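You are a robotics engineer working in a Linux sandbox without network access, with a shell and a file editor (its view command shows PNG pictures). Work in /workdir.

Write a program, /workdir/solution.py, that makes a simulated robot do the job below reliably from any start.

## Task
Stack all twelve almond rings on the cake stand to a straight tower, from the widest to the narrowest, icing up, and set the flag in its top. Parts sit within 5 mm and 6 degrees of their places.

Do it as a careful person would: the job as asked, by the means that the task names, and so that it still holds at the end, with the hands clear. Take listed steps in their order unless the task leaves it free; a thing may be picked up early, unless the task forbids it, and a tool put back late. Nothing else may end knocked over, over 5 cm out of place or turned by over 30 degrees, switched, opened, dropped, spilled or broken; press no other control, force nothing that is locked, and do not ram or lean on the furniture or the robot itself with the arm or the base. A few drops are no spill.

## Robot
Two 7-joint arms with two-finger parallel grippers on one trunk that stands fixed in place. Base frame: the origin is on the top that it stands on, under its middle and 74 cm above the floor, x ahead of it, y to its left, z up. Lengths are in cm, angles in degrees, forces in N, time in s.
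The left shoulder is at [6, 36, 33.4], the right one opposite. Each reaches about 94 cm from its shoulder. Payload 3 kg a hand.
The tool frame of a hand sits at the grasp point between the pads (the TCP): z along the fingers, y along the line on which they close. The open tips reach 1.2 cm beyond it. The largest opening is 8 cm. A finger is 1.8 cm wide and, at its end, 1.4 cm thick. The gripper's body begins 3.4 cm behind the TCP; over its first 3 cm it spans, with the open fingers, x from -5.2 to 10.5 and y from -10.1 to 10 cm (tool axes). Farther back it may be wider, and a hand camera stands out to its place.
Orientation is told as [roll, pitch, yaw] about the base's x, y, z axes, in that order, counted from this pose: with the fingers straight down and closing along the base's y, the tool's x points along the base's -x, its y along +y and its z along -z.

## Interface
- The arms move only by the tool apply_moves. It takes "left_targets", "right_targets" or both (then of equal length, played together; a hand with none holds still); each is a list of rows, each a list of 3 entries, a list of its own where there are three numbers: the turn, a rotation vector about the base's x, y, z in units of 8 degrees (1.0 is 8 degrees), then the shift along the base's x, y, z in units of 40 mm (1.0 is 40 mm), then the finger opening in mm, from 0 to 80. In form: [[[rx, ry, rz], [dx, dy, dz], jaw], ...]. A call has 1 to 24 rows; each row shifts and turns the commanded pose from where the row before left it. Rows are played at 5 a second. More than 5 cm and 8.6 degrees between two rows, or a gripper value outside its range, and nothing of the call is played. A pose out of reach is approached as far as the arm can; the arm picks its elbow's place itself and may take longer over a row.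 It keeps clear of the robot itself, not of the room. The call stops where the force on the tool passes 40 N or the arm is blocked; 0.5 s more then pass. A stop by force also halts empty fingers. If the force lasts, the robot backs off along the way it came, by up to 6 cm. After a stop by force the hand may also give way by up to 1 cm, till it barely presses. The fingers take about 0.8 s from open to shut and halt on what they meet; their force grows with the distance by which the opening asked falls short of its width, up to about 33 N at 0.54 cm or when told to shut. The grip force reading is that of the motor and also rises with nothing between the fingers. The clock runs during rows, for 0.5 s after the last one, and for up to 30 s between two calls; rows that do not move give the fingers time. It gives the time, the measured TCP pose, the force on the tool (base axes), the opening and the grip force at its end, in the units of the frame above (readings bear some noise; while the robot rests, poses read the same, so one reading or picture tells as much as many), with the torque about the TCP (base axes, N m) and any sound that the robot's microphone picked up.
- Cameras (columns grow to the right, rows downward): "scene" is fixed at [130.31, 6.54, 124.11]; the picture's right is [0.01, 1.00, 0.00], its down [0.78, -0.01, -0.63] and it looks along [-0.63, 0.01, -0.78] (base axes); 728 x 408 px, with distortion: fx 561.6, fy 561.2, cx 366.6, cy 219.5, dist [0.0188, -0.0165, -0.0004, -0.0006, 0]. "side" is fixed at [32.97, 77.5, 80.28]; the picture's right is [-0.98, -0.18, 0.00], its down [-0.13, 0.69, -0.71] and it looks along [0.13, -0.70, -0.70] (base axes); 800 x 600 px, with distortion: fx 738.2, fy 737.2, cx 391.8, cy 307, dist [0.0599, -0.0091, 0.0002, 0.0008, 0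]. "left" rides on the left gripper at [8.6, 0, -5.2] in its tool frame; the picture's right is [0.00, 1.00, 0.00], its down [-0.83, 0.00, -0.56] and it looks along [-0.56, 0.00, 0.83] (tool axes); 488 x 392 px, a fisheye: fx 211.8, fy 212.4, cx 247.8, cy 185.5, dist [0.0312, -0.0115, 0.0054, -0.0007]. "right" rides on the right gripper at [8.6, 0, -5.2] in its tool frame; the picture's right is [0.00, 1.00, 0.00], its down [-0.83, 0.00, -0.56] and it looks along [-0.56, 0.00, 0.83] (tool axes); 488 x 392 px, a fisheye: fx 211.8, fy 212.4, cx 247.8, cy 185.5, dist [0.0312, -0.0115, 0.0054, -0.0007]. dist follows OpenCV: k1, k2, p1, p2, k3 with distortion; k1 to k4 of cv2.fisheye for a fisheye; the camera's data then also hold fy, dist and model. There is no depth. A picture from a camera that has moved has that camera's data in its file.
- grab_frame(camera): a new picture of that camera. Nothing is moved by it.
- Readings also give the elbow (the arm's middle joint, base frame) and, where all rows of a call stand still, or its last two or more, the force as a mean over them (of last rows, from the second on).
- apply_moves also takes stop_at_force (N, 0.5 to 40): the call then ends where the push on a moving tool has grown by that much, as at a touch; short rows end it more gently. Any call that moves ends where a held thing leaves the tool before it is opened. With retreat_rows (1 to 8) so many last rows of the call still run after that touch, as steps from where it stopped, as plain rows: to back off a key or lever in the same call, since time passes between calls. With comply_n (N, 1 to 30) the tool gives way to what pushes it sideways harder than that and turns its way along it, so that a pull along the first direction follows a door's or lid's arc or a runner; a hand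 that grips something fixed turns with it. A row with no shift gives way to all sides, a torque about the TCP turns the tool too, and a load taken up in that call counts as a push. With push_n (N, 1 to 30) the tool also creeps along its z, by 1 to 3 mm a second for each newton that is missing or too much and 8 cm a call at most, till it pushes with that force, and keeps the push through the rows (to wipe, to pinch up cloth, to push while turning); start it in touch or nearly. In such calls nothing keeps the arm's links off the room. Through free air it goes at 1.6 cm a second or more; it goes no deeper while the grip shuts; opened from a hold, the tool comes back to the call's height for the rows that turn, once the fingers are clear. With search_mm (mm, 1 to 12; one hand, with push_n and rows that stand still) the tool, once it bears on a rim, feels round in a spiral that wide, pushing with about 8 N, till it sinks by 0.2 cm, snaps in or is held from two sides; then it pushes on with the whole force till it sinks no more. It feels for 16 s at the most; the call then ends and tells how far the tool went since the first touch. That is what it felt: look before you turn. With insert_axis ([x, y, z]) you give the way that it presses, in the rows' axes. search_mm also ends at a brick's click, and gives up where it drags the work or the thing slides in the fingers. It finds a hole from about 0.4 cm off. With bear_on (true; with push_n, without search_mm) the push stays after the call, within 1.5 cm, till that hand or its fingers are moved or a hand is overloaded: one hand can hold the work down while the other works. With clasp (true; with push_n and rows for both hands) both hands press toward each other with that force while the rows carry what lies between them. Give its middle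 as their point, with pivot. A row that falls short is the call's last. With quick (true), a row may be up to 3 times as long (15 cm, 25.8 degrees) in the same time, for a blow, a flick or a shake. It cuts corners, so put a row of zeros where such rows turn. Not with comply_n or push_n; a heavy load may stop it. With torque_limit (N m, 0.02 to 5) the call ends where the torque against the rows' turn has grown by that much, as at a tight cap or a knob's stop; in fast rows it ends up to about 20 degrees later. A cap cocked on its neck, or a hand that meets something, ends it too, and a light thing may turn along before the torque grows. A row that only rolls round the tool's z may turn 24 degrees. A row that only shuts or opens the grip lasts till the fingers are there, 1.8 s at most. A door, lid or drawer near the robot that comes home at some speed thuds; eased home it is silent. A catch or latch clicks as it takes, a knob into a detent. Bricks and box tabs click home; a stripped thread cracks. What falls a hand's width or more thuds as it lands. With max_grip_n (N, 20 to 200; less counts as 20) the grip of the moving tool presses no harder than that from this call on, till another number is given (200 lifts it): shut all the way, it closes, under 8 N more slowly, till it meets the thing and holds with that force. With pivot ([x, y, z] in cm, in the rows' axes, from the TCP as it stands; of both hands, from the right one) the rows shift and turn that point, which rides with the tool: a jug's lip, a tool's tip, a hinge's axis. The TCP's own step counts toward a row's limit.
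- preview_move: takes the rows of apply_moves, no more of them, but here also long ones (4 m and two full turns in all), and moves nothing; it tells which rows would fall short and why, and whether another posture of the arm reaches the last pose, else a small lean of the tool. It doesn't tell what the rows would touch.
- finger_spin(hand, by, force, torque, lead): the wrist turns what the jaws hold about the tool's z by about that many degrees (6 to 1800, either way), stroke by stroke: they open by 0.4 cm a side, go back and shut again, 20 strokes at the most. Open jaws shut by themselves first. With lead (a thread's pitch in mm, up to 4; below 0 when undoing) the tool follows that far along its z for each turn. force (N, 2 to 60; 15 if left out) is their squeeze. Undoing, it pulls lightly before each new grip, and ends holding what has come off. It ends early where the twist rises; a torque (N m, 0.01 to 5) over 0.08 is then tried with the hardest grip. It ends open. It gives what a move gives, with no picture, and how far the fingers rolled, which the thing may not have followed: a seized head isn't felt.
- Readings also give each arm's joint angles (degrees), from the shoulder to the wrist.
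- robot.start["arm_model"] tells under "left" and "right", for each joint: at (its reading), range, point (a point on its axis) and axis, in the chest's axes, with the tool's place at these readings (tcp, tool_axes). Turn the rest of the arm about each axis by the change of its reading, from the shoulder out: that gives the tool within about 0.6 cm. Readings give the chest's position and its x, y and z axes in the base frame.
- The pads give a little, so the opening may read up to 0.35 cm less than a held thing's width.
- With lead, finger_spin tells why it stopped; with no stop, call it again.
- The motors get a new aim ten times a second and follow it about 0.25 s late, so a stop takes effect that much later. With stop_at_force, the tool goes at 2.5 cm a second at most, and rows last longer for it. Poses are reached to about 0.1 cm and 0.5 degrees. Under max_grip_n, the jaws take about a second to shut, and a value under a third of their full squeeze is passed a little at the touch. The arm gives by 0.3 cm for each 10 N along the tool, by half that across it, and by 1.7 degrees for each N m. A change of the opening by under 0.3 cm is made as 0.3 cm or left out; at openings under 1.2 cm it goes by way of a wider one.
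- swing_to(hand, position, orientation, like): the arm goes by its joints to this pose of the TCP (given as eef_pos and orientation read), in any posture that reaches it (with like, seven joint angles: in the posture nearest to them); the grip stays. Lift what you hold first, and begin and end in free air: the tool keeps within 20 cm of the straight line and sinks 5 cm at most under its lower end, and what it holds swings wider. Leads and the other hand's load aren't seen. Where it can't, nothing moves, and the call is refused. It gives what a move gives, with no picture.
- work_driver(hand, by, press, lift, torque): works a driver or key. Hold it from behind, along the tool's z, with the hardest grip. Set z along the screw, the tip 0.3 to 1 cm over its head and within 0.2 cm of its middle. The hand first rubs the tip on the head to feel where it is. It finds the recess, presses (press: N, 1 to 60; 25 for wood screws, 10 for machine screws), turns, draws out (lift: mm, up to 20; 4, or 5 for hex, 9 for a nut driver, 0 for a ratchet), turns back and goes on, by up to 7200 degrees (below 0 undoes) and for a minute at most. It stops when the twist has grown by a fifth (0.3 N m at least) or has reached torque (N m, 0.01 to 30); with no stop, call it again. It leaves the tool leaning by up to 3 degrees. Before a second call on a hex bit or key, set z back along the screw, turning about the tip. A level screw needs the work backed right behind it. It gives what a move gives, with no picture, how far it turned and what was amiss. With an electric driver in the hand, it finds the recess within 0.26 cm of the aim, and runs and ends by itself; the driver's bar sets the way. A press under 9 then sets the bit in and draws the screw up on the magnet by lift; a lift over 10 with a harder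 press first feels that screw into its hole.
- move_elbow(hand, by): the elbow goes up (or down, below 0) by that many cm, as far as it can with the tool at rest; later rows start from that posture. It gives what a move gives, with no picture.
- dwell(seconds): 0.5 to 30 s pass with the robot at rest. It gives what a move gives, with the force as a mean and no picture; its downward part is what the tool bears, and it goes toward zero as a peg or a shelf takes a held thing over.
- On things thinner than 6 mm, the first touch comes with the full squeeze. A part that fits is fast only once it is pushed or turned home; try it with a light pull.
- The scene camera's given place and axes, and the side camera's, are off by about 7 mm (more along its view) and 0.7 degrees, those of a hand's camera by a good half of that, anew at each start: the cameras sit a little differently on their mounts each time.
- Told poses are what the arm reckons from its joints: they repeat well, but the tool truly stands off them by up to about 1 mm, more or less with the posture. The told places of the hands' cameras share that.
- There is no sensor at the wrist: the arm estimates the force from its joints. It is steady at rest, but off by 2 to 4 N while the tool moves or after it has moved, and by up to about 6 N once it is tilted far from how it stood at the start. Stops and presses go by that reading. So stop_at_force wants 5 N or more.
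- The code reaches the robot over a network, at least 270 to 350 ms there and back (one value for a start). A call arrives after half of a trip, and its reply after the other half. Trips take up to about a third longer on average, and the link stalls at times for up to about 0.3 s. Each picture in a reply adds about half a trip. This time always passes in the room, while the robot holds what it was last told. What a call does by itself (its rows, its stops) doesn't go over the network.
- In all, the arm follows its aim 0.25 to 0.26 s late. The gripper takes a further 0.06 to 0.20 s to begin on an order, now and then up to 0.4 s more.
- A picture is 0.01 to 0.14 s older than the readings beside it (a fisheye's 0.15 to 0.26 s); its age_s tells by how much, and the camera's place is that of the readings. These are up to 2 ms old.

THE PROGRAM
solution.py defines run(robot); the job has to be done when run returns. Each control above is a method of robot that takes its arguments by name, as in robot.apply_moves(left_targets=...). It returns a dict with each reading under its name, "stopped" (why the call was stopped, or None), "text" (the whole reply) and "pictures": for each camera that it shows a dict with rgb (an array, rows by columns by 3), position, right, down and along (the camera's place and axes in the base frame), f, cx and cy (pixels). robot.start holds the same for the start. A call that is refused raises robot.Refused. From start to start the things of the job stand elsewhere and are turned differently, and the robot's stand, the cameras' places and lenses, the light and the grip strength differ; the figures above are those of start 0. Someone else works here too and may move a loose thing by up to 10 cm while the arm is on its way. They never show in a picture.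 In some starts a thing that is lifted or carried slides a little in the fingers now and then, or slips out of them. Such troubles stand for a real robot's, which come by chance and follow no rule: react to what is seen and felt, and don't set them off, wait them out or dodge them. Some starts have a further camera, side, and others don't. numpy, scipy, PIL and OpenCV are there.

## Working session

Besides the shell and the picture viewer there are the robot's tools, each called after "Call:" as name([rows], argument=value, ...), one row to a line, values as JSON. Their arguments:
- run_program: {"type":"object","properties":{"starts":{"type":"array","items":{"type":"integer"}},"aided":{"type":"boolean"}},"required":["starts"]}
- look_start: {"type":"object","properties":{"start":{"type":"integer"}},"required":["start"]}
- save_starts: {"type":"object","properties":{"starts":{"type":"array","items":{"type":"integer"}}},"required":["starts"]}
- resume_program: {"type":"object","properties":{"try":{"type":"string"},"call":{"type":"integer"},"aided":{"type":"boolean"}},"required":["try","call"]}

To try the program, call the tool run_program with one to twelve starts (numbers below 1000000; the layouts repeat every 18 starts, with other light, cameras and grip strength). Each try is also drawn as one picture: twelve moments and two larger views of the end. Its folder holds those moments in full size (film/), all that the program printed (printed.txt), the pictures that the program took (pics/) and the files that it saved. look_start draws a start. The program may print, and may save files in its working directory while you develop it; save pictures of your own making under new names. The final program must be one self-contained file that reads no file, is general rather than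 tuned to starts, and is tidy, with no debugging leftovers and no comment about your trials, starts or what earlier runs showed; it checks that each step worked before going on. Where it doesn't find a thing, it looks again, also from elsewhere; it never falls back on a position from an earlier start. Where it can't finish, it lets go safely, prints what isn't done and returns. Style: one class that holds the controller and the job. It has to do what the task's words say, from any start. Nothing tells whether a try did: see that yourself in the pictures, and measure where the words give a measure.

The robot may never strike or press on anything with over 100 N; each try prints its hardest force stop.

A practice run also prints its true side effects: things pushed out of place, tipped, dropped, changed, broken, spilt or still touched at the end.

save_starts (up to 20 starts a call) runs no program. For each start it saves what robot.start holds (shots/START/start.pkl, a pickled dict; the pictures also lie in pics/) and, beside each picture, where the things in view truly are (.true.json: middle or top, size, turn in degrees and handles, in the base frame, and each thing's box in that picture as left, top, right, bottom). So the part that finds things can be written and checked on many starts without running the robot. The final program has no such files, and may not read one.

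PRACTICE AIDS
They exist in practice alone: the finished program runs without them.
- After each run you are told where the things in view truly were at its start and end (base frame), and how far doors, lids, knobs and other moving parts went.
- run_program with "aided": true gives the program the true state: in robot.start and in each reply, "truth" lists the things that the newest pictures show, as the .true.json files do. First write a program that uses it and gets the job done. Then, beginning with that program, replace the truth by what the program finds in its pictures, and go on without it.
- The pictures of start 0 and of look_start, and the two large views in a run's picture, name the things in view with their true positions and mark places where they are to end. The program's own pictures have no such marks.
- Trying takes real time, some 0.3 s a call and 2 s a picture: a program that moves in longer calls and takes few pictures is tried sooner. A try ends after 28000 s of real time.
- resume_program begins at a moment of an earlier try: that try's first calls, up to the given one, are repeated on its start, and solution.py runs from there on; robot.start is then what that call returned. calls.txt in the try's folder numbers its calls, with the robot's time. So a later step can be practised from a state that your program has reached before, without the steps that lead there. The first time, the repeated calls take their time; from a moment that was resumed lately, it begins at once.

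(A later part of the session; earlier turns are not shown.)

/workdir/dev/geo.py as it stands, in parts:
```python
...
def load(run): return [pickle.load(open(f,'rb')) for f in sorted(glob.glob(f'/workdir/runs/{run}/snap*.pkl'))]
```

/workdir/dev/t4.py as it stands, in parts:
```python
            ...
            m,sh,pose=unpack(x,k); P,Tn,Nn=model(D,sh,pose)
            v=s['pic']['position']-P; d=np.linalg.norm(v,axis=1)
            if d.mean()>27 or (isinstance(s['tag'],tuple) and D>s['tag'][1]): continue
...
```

View /workdir/my/a.png

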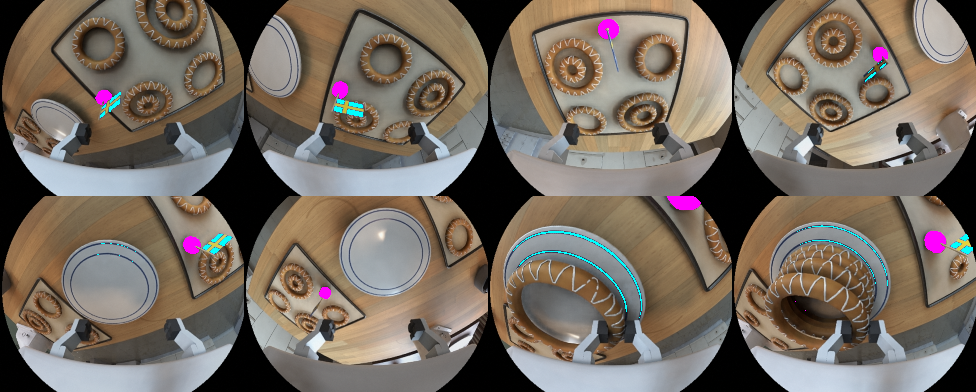

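```bash
cd /workdir/dev; cat > p1_vision.py <<'EOF'
"""Stacks twelve almond rings on the cake stand and sets the flag in the top.

All things are measured with a hand camera: a ring by its zigzag of icing, the
stand by its two blue circles, the flag by its marzipan foot and its cross.
Lengths are in cm and angles in degrees; a pose is a 4 x 4 matrix in the base frame.
"""
from functools import lru_cache
from itertools import product
from types import SimpleNamespace

import cv2
import numpy as np
from scipy.spatial.transform import Rotation

# Rings. The frame of a ring lies in its middle, with z toward the icing.
DIAMETERS = [round(14.0 - 0.8 * k, 1) for k in range(12)]
RING_HEIGHT = 1.3
WALL = 1.6
TRAY_FLOOR = 0.4
TRAY_RIM = 1.3
ICING_PITCH = 1.85
# Half a tooth of icing, from its inner tip outward: radius from the ring's edge, and height.
ICING_RADIUS = [-1.07, -0.975, -0.62, -0.235, 0.0, 0.02, 0.0]
ICING_HEIGHT = [0.655, 0.655, 0.655, 0.54, 0.23, -0.2, -0.35]
TOOTH_SAMPLES = 12

# Cake stand. Its frame lies in the middle of its top.
STAND_RADIUS = 9.5
STAND_TOP = 3.4
STAND_CIRCLES = (7.41, 9.01)

# Flag. Its frame lies in the middle of the marzipan, with z up the stick and x along the cloth.
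MARZIPAN_RADIUS = 1.56
MARZIPAN_HALF_HEIGHT = 1.1
MARZIPAN_ROUNDING = 0.62
PEG_TIP = 1.57
PEG_SINKS = 1.0
STICK_TOP = 6.03
CLOTH_X = (0.15, 4.9)
CLOTH_Z = (2.8, 5.75)

# Hand, in the tool frame.
TOOL_DOWN = np.diag([-1.0, 1.0, -1.0])
FINGER_TIP = 1.2
FINGER_HALF_WIDTH = 0.9
FINGER_THICKNESS = 1.4
PALM = -3.4
CAMERA_X = 8.6

MAP_CELL = 0.125
UP = np.array([0.0, 0.0, 1.0])


# ---------------------------------------------------------------- geometry

def turn(vector):
    """Rotation matrix of a rotation vector in degrees."""
    return Rotation.from_rotvec(vector, degrees=True).as_matrix()


def turn_between(start, end):
    """Rotation vector in degrees that takes one rotation matrix to another."""
    return Rotation.from_matrix(end @ start.T).as_rotvec(degrees=True)


def frame(position=(0, 0, 0), rotation=np.eye(3)):
    pose = np.eye(4)
    pose[:3, :3], pose[:3, 3] = rotation, position
    return pose


def shifted(pose, shift):
    return frame(pose[:3, 3] + shift, pose[:3, :3])


def placed(pose, points):
    return points @ pose[:3, :3].T + pose[:3, 3]


def heading(angle):
    """Level unit vectors at these angles from the x axis."""
    angle = np.radians(angle)
    return np.stack([np.cos(angle), np.sin(angle), np.zeros_like(angle)], -1)


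def bearing(vector):
    return np.degrees(np.arctan2(vector[1], vector[0]))


def wrapped(angle):
    return (angle + 180) % 360 - 180


def unit(vectors):
    return vectors / (np.linalg.norm(vectors, axis=-1, keepdims=True) + 1e-12)


def tilt_of(pose):
    return np.degrees(np.arccos(np.clip(pose[2, 2], -1, 1)))


def levelled(pose):
    """The pose with its z axis turned upright by the shortest way."""
    return frame(pose[:3, 3], turn(unit(np.cross(pose[:3, 2], UP)) * tilt_of(pose)) @ pose[:3, :3])


def level_distance(a, b):
    return np.linalg.norm(a[:2, 3] - b[:2, 3])


def grid(*values):
    return np.array(list(product(*values)), float)


# ---------------------------------------------------------------- pictures

def make_view(picture, tool, opening):
    """A hand camera's picture with maps of the thin white and thin blue lines in it."""
    rgb = picture["rgb"].astype(np.float32)
    red, green, blue = (np.ascontiguousarray(rgb[..., k]) for k in range(3))
    disc = cv2.getStructuringElement(cv2.MORPH_ELLIPSE, (11, 11))
    dough_red, dough_blue = (cv2.morphologyEx(c, cv2.MORPH_OPEN, disc) for c in (red, blue))
    china_red, china_blue = (cv2.morphologyEx(c, cv2.MORPH_CLOSE, disc) for c in (red, blue))
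    brown = np.clip(((dough_red - dough_blue) / (dough_red + 10) - 0.2) / 0.2, 0, 1)
    white = np.clip((china_blue / (china_red + 10) - 0.55) / 0.15, 0, 1)
    icing = brown * (blue - dough_blue) / (cv2.GaussianBlur(red, (0, 0), 3) + 15)
    circles = white * (china_red - red) / (china_red + 15)
    red, green, blue = (cv2.GaussianBlur(c, (0, 0), 0.7) for c in (red, green, blue))
    total = red + green + blue + 20
    view = SimpleNamespace(
        told_centre=np.array(picture["position"], float),
        told_axes=np.array([picture["right"], picture["down"], picture["along"]], float),
        focal=np.array([picture["f"], picture["fy"]]), middle=np.array([picture["cx"], picture["cy"]]),
        distortion=np.array(picture["dist"], float), size=np.array(red.shape[::-1]), tool=tool, opening=opening,
        icing=cv2.GaussianBlur(icing, (0, 0), 0.8), circles=cv2.GaussianBlur(circles, (0, 0), 1.0), red=red,
        pink=((red + blue - 2 * green) / total > 0.11) & ((blue - green) / total > -0.05) & (red > blue),
        blueness=(blue - red) / total, yellowness=(2 * green - red - blue) / total)
    return mounted(view, np.zeros(6))


def mounted(view, mount):
    """Corrects a view for how the camera sits on its mount (a turn and a shift in its own axes)."""
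    view.centre = view.told_centre + mount[3:] @ view.told_axes
    view.axes = turn(mount[:3]).T @ view.told_axes
    return view


def project(view, points):
    local = (points - view.centre) @ view.axes.T
    off_axis = np.hypot(local[..., 0], local[..., 1]) + 1e-9
    angle = np.minimum(np.arctan2(off_axis, local[..., 2]), 1.6)
    bent = angle * np.polyval(np.r_[view.distortion[::-1], 1], angle ** 2)
    return local[..., :2] * (bent / off_axis)[..., None] * view.focal + view.middle


def ray(view, pixel):
    plane = (np.asarray(pixel, float) - view.middle) / view.focal
    bent = angle = np.linalg.norm(plane)
    for _ in range(6):
        angle = bent / np.polyval(np.r_[view.distortion[::-1], 1], angle ** 2)
    return np.r_[unit(plane) * np.sin(angle), np.cos(angle)] @ view.axes


def lookup(image, pixels):
    """Interpolated values of an image at a two-dimensional array of pixels."""
    return cv2.remap(image, pixels.astype(np.float32), None, cv2.INTER_LINEAR)


def in_picture(view, pixels, border=4):
    inside = ((pixels >= border) & (pixels < view.size - border)).all(-1)
    return inside & (np.linalg.norm(pixels - view.middle, axis=-1) < 0.485 * view.size[0] - border)


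def in_sight(view, points, screens=()):
    """Which points show in the picture, hidden neither by the hand nor by the (diameter, pose) rings."""
    seen = in_picture(view, project(view, points))
    to_tool = np.linalg.inv(view.tool)
    eye = placed(to_tool, view.centre)
    sight = placed(to_tool, points) - eye + 1e-9
    half = view.opening / 2
    boxes = [((-6, -10.5, -15), (2.4, 10.5, PALM + 0.2))]
    for side in (-1, 1):
        boxes.append(((-1, side * (half - 0.05), -1.2), (1, side * (half + 1.55), 1.3)))
        boxes.append(((-1.2, side * (half + 0.5), PALM), (1.2, side * (half + 2.9), -0.6)))
    for box in boxes:
        cuts = (np.array(box)[:, None] - eye) / sight
        enter, leave = cuts.min(0).max(-1), cuts.max(0).min(-1)
        seen &= (enter > leave) | (enter > 1) | (leave < 0)
    for diameter, pose in screens:
        to_ring = np.linalg.inv(pose)
        eye = placed(to_ring, view.centre)
        sight = placed(to_ring, points) - eye
        for height in (-0.45, 0.0, 0.5):
            share = (height - eye[2]) / (sight[:, 2] + 1e-9)
            radius = np.linalg.norm(eye[:2] + share[:, None] * sight[:, :2], axis=1)
            seen &= (share < 0) | (share > 1) | (abs(radius - (diameter - WALL) / 2) > WALL / 2 + 0.05)
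    return seen


def plane_map(view, image, plane, half_span):
    """The image as it looks on a square of the plane's x and y; nil where that is out of the picture."""
    steps = np.arange(-round(half_span / MAP_CELL), round(half_span / MAP_CELL) + 1) * MAP_CELL
    x, y = np.meshgrid(steps, steps)
    pixels = project(view, placed(plane, np.stack([x, y, np.zeros_like(x)], -1)))
    return lookup(image, pixels) * in_picture(view, pixels), steps


# ---------------------------------------------------------------- line patterns: icing and circles

def teeth_of(diameter):
    return round(np.pi * diameter / ICING_PITCH)


@lru_cache(None)
def icing_pattern(diameter):
    """Points along a ring's icing, with the points halfway between its lines as 'blank'."""
    teeth = teeth_of(diameter)
    knots = np.linspace(0, 0.5, len(ICING_RADIUS))

    def curve(phase):
        fold = abs(phase % 1 - 0.5)
        radius = diameter / 2 + np.interp(fold, knots, ICING_RADIUS)
        return radius[:, None] * heading(phase * 360 / teeth) + np.interp(fold, knots, ICING_HEIGHT)[:, None] * UP

    phase = (np.arange(teeth * TOOTH_SAMPLES) + 0.5) / TOOTH_SAMPLES
    points = curve(phase)
    outward = heading(phase * 360 / teeth)
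    normals = unit(points - outward * (diameter - WALL) / 2 + points[:, 2:] * UP)
    gap = np.where(abs(phase % 1 - 0.5) < 0.25, np.round(phase), np.floor(phase) + 0.5)
    blank = np.linalg.norm(points[:, :2], axis=1)[:, None] * heading(gap * 360 / teeth) + points[:, 2:] * UP
    return SimpleNamespace(image="icing", points=points, tangents=unit(curve(phase + 0.01) - points),
                           normals=normals, blank=blank, group=np.floor(phase).astype(int))


@lru_cache(None)
def stand_pattern():
    angles = np.tile(np.arange(0.0, 360, 3), 2)
    radii = np.repeat(STAND_CIRCLES, len(angles) // 2)[:, None]
    return SimpleNamespace(image="circles", points=radii * heading(angles), tangents=heading(angles + 90),
                           normals=np.tile(UP, (len(angles), 1)), blank=np.mean(STAND_CIRCLES) * heading(angles),
                           group=(angles // 15).astype(int))


def facing(view, pattern, pose, screens):
    points = placed(pose, pattern.points)
    toward = (unit(view.centre - points) * (pattern.normals @ pose[:3, :3].T)).sum(1)
    return np.flatnonzero((toward > 0.25) & in_sight(view, points, screens))


def trace(view, pattern, pose, reach, screens=()):
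    """Looks across the pattern's lines for their crests: the points that found one, its pixel and direction."""
    index = facing(view, pattern, pose, screens)
    if not len(index):
        return np.zeros((0, 3)), np.zeros((0, 2)), np.zeros((0, 2))
    points = placed(pose, pattern.points[index])
    pixels = project(view, points)
    across = unit(project(view, points + 0.02 * pattern.tangents[index] @ pose[:3, :3].T) - pixels)[:, ::-1] * [1, -1]
    offsets = np.arange(-reach, reach + 0.1, 0.5)
    profile = lookup(getattr(view, pattern.image), pixels[:, None] + offsets[:, None] * across[:, None])
    crest = np.argmax(profile * (1 - 0.3 * (offsets / reach) ** 2), 1).clip(1, len(offsets) - 2)
    before, top, after = (profile[np.arange(len(index)), crest + k] for k in (-1, 0, 1))
    bend = np.maximum(2 * top - before - after, 1e-6)
    found = (top > 0.07) & (abs(after - before) < 3 * bend)
    pixels += (offsets[crest] + 0.25 * (after - before) / bend)[:, None] * across
    return pattern.points[index][found], pixels[found], across[found]


def misfit(view, points, pixels, across):
    """Distances in pixels of points from their crests, and how they change as the points move."""
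    now = project(view, points)
    slopes = [((project(view, points + 1e-3 * axis) - now) * across).sum(1) * 1e3 for axis in np.eye(3)]
    return ((now - pixels) * across).sum(1), np.stack(slopes, 1)


def motion_slopes(slopes, levers, rotation):
    """Slopes for a turn in degrees and a shift, both in the axes of the given rotation."""
    return np.hstack([np.radians(np.cross(levers, slopes)) @ rotation, slopes @ rotation])


def robust_step(errors, slopes, drift, spread, scale):
    """Least-squares step that discounts stray errors and keeps the drift within its spread."""
    step = np.zeros(len(spread))
    stiffness = (0.7 / np.asarray(spread)) ** 2
    for _ in range(4):
        weighted = slopes.T / (1 + ((errors + slopes @ step) / scale) ** 2)
        step = -np.linalg.solve(weighted @ slopes + np.diag(stiffness), weighted @ errors + stiffness * drift)
    return step


def fit_pose(view, parts, guess, spread, reaches=(4, 3, 2, 1.5, 1.5)):
    """Fits a rigid body of (pattern, own pose in the body, screens) parts to the picture."""
    pose = guess
    for reach in reaches:
        traces = [trace(view, pattern, pose @ inner, reach, screens) for pattern, inner, screens in parts]
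        points = np.vstack([placed(pose @ part[1], found[0]) for part, found in zip(parts, traces)])
        if len(points) < 12:
            break
        errors, slopes = misfit(view, points, *(np.vstack([found[k] for found in traces]) for k in (1, 2)))
        moved = np.linalg.inv(guess) @ pose
        drift = np.r_[turn_between(np.eye(3), moved[:3, :3]), moved[:3, 3]]
        step = robust_step(errors, motion_slopes(slopes, points - pose[:3, 3], pose[:3, :3]), drift, spread, reach / 3)
        pose = pose @ frame(step[3:], turn(step[:3]))
    return pose


def match(view, pattern, pose, screens=()):
    """Share of the pattern in sight that the picture confirms, or None where too little is in sight."""
    index = facing(view, pattern, pose, screens)
    counts = np.bincount(pattern.group[index], minlength=pattern.group.max() + 1)
    shown = counts >= 4
    if shown.sum() < max(4, 0.25 * len(counts)):
        return None
    pixels = project(view, placed(pose, np.stack([pattern.points[index], pattern.blank[index]])))
    line, blank = lookup(getattr(view, pattern.image), pixels)
    confirmed = np.bincount(pattern.group[index], line > 1.4 * blank + 0.04, len(counts))
    return float(np.mean(confirmed[shown] / counts[shown]))


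def peaks(response, steps, count):
    """The strongest local maxima of a map, as (size, x, y, value)."""
    size = abs(response).astype(np.float32)
    rows, columns = np.nonzero((size >= cv2.dilate(size, np.ones((9, 9)))) & (size > 0))
    order = np.argsort(-size[rows, columns])[:count]
    return [(size[r, c], steps[c], steps[r], response[r, c]) for r, c in zip(rows[order], columns[order])]


def polar_cells(radius):
    steps = np.arange(-round(radius / MAP_CELL), round(radius / MAP_CELL) + 1) * MAP_CELL
    return np.hypot(steps, steps[:, None]), np.arctan2(steps[:, None], steps)


def correlate(image, kernel):
    kernel = (kernel / abs(kernel).sum()).astype(np.float32)
    return cv2.filter2D(image.astype(np.float32), -1, kernel, borderType=cv2.BORDER_CONSTANT)


def ring_guesses(icing_map, steps, plane, diameter, count):
    """Poses on a plane where the icing has this ring's number of teeth, as (strength, pose)."""
    teeth = teeth_of(diameter)
    radius, angle = polar_cells(diameter / 2)
    inward = radius - diameter / 2
    weight = np.cos(np.interp(inward, ICING_RADIUS[:5], np.arange(5) * np.pi / 6)) * (inward > -1.2) * (inward < -0.1)
    response = (correlate(icing_map, weight * np.cos(teeth * angle))
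                + 1j * correlate(icing_map, weight * np.sin(teeth * angle)))
    return [(size, plane @ frame((x, y, -ICING_HEIGHT[0]), turn(UP * np.angle(-value, deg=True) / teeth)))
            for size, x, y, value in peaks(response, steps, count)]


def fit_ring(view, diameter, guess, screens=(), lying=False):
    """A ring's pose near a guess and how well it matches; 'lying' keeps its height and tilt."""
    spread = (0.05, 0.05, 20, 2, 2, 0.005) if lying else (15, 15, 20, 2, 2, 1)
    pattern = icing_pattern(diameter)
    pose = fit_pose(view, [(pattern, np.eye(4), screens)], guess, spread)
    return match(view, pattern, pose, screens) or 0.0, pose


def find_ring(view, diameter, around, span, screens=()):
    """Searches for a ring within a span of each of the given poses, in their planes."""
    guesses = []
    for pose in around:
        plane = pose @ frame(UP * ICING_HEIGHT[0])
        guesses += ring_guesses(*plane_map(view, view.icing, plane, diameter / 2 + span), plane, diameter, 2)
    guesses.sort(key=lambda guess: -guess[0])
    fits = [fit_ring(view, diameter, pose, screens) for _, pose in guesses[:2 + len(around) // 6]]
    return max(fits, key=lambda fit: fit[0], default=(0.0, None))


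def fit_stand(view, guess, screens=(), height_spread=0.005):
    pose = fit_pose(view, [(stand_pattern(), np.eye(4), screens)], guess, (0.01, 0.01, 0.01, 2, 2, height_spread))
    return match(view, stand_pattern(), pose, screens) or 0.0, pose


def find_stand(view, middle, span):
    plane = frame((middle[0], middle[1], STAND_TOP))
    circle_map, steps = plane_map(view, view.circles, plane, span + STAND_RADIUS)
    radius, _ = polar_cells(STAND_RADIUS)
    lines, gap = (sum(np.exp(-((radius - r) / 0.2) ** 2) for r in radii)
                  for radii in (STAND_CIRCLES, [np.mean(STAND_CIRCLES)]))
    response = np.maximum(correlate(circle_map, lines - 2 * gap), 0)
    fits = [fit_stand(view, shifted(plane, (x, y, 0)), height_spread=1) for _, x, y, _ in peaks(response, steps, 3)]
    return max(fits, key=lambda fit: fit[0], default=(0.0, None))


def fit_mount(mount, bodies, sightings):
    """Camera mount that makes (view, body, traced lines) sightings of the bodies agree with one another."""
    bodies = list(bodies)
    spread = np.r_[[1.0] * 3, [0.7] * 3, np.tile((3, 3, 20, 2, 2, 1), len(bodies))]
    for scale in (6, 3, 1, 0.6, 0.5):
        errors, slopes = [], []
        for view, body, (local, pixels, across) in sightings:
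            points = placed(bodies[body], local)
            error, slope = misfit(mounted(view, mount), points, pixels, across)
            row = np.zeros((len(error), len(spread)))
            row[:, :6] = -motion_slopes(slope, points - view.centre, view.told_axes.T)
            row[:, 6 + 6 * body:12 + 6 * body] = motion_slopes(slope, points - bodies[body][:3, 3], bodies[body][:3, :3])
            errors.append(error)
            slopes.append(row)
        drift = np.r_[mount, np.zeros(len(spread) - 6)]
        step = robust_step(np.concatenate(errors), np.vstack(slopes), drift, spread, scale).reshape(-1, 6)
        mount = mount + step[0]
        bodies = [pose @ frame(move[3:], turn(move[:3])) for pose, move in zip(bodies, step[1:])]
    return mount, bodies, float(np.median(abs(np.concatenate(errors))))


# ---------------------------------------------------------------- the flag

OUTLINE_DIRECTIONS = heading(np.arange(0.0, 360, 15))[:, :2]


@lru_cache(None)
def marzipan_surface():
    arc = heading(np.arange(-90.0, 91, 15) + 1e-6)
    radius = MARZIPAN_RADIUS - MARZIPAN_ROUNDING * (1 - arc[:, 0])
    height = np.sign(arc[:, 1]) * (MARZIPAN_HALF_HEIGHT - MARZIPAN_ROUNDING) + MARZIPAN_ROUNDING * arc[:, 1]
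    return (radius[:, None, None] * heading(np.arange(0.0, 360, 10)) + height[:, None, None] * UP).reshape(-1, 3)


def pink_blobs(view):
    """Round pink patches that lie wholly in the picture, as (rough middle in space, outline)."""
    mask = cv2.morphologyEx(view.pink.astype(np.uint8), cv2.MORPH_OPEN, np.ones((2, 2)), anchor=(0, 0))
    mask = cv2.dilate(mask, np.ones((5, 5)))
    count, labels = cv2.connectedComponents(mask)
    blobs = []
    for label in range(1, count):
        pixels = np.argwhere((labels == label) & view.pink)[:, ::-1]
        if len(pixels) < 60 or not in_picture(view, pixels, 2).all():
            continue
        outline = (pixels @ OUTLINE_DIRECTIONS.T).max(0) + 0.3
        widths = outline[:12] + outline[12:]
        if widths.min() < 0.6 * widths.max() or len(pixels) < 0.55 * widths.mean() ** 2:
            continue
        middle = OUTLINE_DIRECTIONS.T @ outline / 12
        rims = [ray(view, middle + direction * widths[k % 12] / 2) for k, direction in enumerate(OUTLINE_DIRECTIONS)]
        sine = np.linalg.norm(np.cross(rims, ray(view, middle)), axis=1).mean()
        blobs.append((view.centre + ray(view, middle) * MARZIPAN_RADIUS / sine, outline))
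    return blobs


def fit_marzipan(outlines, guess, spread):
    """Shifts the flag's pose till the marzipan has these (view, outline); also gives the error in pixels."""
    def errors_at(pose):
        points = placed(pose, marzipan_surface())
        return np.concatenate([(project(view, points) @ OUTLINE_DIRECTIONS.T).max(0) - outline
                               for view, outline in outlines])

    pose = guess
    for scale in (8, 3, 1, 0.7, 0.7):
        errors = errors_at(pose)
        slopes = np.stack([(errors_at(shifted(pose, 0.01 * axis)) - errors) / 0.01 for axis in np.eye(3)], 1)
        pose = shifted(pose, robust_step(errors, slopes, pose[:3, 3] - guess[:3, 3], spread, scale))
    return pose, float(np.median(abs(errors_at(pose))))


@lru_cache(None)
def cloth_points():
    """Points on the blue fields of the cloth, on its yellow cross and just outside it."""
    def on_cloth(shares):
        return np.stack([CLOTH_X[0] + shares[:, 0] * np.ptp(CLOTH_X), np.zeros(len(shares)),
                         CLOTH_Z[0] + shares[:, 1] * np.ptp(CLOTH_Z)], 1)

    fields = grid((0.05, 0.25, 0.5, 0.72, 0.95), (0.08, 0.31, 0.69, 0.92))
    cross = np.vstack([grid((0.1, 0.6, 0.9), [0.5]), grid([0.375], (0.15, 0.5, 0.85))])
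    outside = np.vstack([grid((0.1, 0.6, 0.9), (-0.15, 1.15)), grid((-0.13, 1.1), (0.2, 0.8))])
    return on_cloth(fields), on_cloth(cross), on_cloth(outside)


def cloth_scores(views, position, rotations):
    """How like the flag's cloth the pictures look for each of these rotations, from about 0 to 1."""
    scores = np.zeros(len(rotations))
    for view in views:
        blue = np.clip((view.blueness + 0.02) / 0.14, 0, 1)
        yellow = np.clip(view.yellowness / 0.1, 0, 1)
        fields, cross, outside = (project(view, position + np.einsum("rij,pj->rpi", rotations, points))
                                  for points in cloth_points())
        scores += (lookup(blue, fields).mean(1) + 0.5 * lookup(yellow - blue, cross).mean(1)
                   - 0.5 * lookup(blue, outside).mean(1))
    return scores / (1.5 * len(views))


def fit_cloth(views, position, upright):
    """The flag's rotation about its marzipan, among upright ones or all, and its score."""
    if upright:
        rotations = turn(np.arange(0.0, 360)[:, None] * UP)
    else:
        rotations = Rotation.random(30000, random_state=0).as_matrix()
    scores = cloth_scores(views, position, rotations)
    for step in () if upright else (4, 2, 1):
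        nudges = turn(grid(*[np.arange(-2, 3) * step] * 3))
        rotations = (nudges[:, None] @ rotations[np.argsort(-scores)[:12]]).reshape(-1, 3, 3)
        scores = cloth_scores(views, position, rotations)
    return rotations[np.argmax(scores)], float(scores.max())
EOF
cat > t6.py <<'EOF'
from p1_vision import *
import pickle, json, time, glob
def toolpose(d,h): return frame(d[h+'_eef_pos'],Rotation.from_euler('xyz',d[h+'_orientation'],degrees=True).as_matrix()@TOOL_DOWN)
def truth(i):
    T={}
    for f in glob.glob(f'/workdir/shots/{i}/pics/*.true.json'):
        for t in json.load(open(f))['things']: T[t['size'][0]]=t
    return T
if __name__=='__main__':
  for i in range(18):
    d=pickle.load(open(f'/workdir/shots/{i}/start.pkl','rb')); T=truth(i); h='right' if i==12 else 'left'
    t0=time.time(); v=make_view(d['pictures'][h],toolpose(d,h),8)
    plane=frame((*d[h+'_eef_pos'][:2],1.7)); m,st=plane_map(v,v.icing,plane,36); line=''
    for D in DIAMETERS:
        g=ring_guesses(m,st,plane,D,2); q,p,sz=max([(*fit_ring(v,D,p),sz) for sz,p in g],key=lambda f:f[0])
        e=np.linalg.norm(p[:2,3]-T[D]['centre'][:2])
        line+=' %s%.2f/%02d'%('*' if e<1.5 else ' ',q,sz*1000)
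    q,p=find_stand(v,plane[:2,3],30)
    line+=' st %.2f %.1f'%(q,np.linalg.norm(p[:2,3]-T[19.0]['centre'][:2]))
    for c,o in pink_blobs(v):
        p,e=fit_marzipan([(v,o)],frame((*c[:2],1.97)),(9,9,.01)); R,sc=fit_cloth([v],p[:3,3],True)
        line+=' | z%.1f e%.1f d%.1f yaw%+d s%.2f'%(c[2],e,np.linalg.norm(p[:2,3]-(T[6.5]['centre']-1.65*heading(T[6.5]['yaw']))[:2]),wrapped(bearing(R[:,0])-T[6.5]['yaw']),sc)
    print(i,line,'%.1fs'%(time.time()-t0))
EOF
python3 t6.py
```

```text
0   0.27/45 *0.62/74  0.51/42 *0.78/77  0.58/40  0.44/44 *0.83/49  0.41/36  0.38/34 *0.53/45  0.58/45 *0.81/81 st 1.00 0.3 | z1.0 e0.3 d0.5 yaw+170 s0.03 1.0s
1   0.28/31 *0.49/53  0.43/29 *0.57/56  0.38/32  0.41/30 *0.65/60  0.50/38  0.34/30  0.39/27  0.35/29 *0.50/37 st 1.00 0.3 | z1.9 e0.2 d0.4 yaw+0 s0.55 1.1s
2   0.38/28 *0.61/64  0.53/37 *0.59/51 *0.47/45  0.48/35 *0.78/63  0.54/32  0.47/31 *0.60/48  0.36/32 *0.64/43 st 1.00 0.5 | z1.4 e0.2 d0.5 yaw-1 s0.17 1.1s
3   0.43/42 *0.73/81  0.57/48 *0.79/92 *0.67/82  0.56/48 *0.81/75  0.54/45  0.47/45 *0.70/69  0.57/61 *0.97/109 st 1.00 0.2 | z2.8 e0.3 d0.3 yaw+0 s0.06 1.1s
4   0.30/27 *0.52/67  0.47/34 *0.64/64  0.45/38  0.44/35 *0.73/69  0.51/36  0.38/31 *0.36/34  0.39/37 *0.60/63 st 1.00 0.9 | z0.7 e0.3 d0.7 yaw-1 s0.32 1.0s
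5   0.34/39 *0.70/74  0.56/42 *0.76/70 *0.62/76  0.58/44 *0.84/70  0.57/37  0.41/37 *0.65/54  0.51/42 *0.85/67 st 1.00 0.3 | z1.9 e0.2 d0.4 yaw+1 s0.06 1.0s
6   0.31/36 *0.55/69  0.44/43 *0.60/66 *0.48/55  0.51/38 *0.78/71  0.48/37  0.37/40 *0.48/51  0.35/41 *0.52/42 st 0.98 0.4 | z2.7 e0.4 d0.3 yaw-2 s0.31 1.0s
7   0.39/46 *0.71/90  0.58/54 *0.74/65 *0.60/54  0.58/40 *0.90/77  0.61/37  0.45/35 *0.66/57  0.50/41 *0.79/70 st 1.00 0.2 | z2.1 e0.2 d0.2 yaw-2 s0.38 1.2s
8   0.40/40 *0.73/73  0.58/52 *0.78/60 *0.61/50  0.57/40 *0.86/74  0.51/41  0.43/37 *0.65/63  0.41/40 *0.73/67 st 1.00 0.4 | z1.9 e0.3 d0.4 yaw+1 s0.44 1.2s
9   0.40/33 *0.70/74  0.56/43  0.64/64  0.58/66  0.46/41 *0.81/73  0.58/36  0.46/36  0.68/50  0.47/37 *0.82/57 st 1.00 1.2 | z-0.5 e0.3 d1.2 yaw+0 s0.38 1.0s
10   0.35/30 *0.65/62  0.50/36 *0.63/72 *0.59/71  0.48/46 *0.78/74  0.47/39  0.46/40 *0.64/55  0.47/40 *0.74/71 st 1.00 0.9 | z0.6 e0.5 d0.7 yaw+0 s0.39 1.1s
11   0.38/31 *0.69/80  0.56/49 *0.81/82 *0.68/80  0.57/43 *0.83/75  0.58/42  0.44/40 *0.68/71  0.54/46 *0.99/77 st 1.00 0.3 | z4.2 e0.6 d0.3 yaw-1 s0.02 1.1s
12  *0.82/76  0.50/46  0.76/72  0.62/41  0.57/56 *0.94/90  0.67/50  0.70/48 *0.82/71  0.61/37  0.65/58  0.54/38 st 1.00 1.0 1.1s
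13   0.29/35 *0.58/67  0.52/37 *0.71/62 *0.49/55  0.49/37 *0.74/64  0.54/35  0.38/28 *0.52/49  0.48/40 *0.64/64 st 0.91 0.2 | z3.4 e0.3 d0.1 yaw-2 s0.06 1.1s
14   0.36/34 *0.70/69  0.51/41 *0.69/54 *0.48/52  0.49/36 *0.74/64  0.47/34  0.41/34 *0.66/54  0.40/36 *0.70/56 st 1.00 0.4 | z3.7 e0.3 d0.7 yaw-2 s0.13 1.0s
15   0.30/38 *0.57/59  0.46/36 *0.70/71  0.47/41  0.44/36 *0.74/59  0.52/35  0.43/34 *0.40/39  0.52/36 *0.68/63 st 0.87 0.5 | z2.5 e0.2 d0.4 yaw-2 s0.24 1.1s
16   0.40/43 *0.76/93  0.56/53 *0.76/95 *0.68/83  0.54/48 *0.86/91  0.51/47  0.49/41 *0.71/54  0.57/55 *0.77/75 st 0.83 0.7 | z0.3 e0.3 d0.7 yaw-1 s0.42 1.0s
17   0.39/30 *0.77/76  0.58/47 *0.86/92 *0.66/84  0.60/55  0.47/40  0.47/38  0.48/49 *0.78/77  0.66/57 *0.96/99 st 0.34 33.4 | z3.6 e0.2 d0.3 yaw-159 s0.02 1.1s
```

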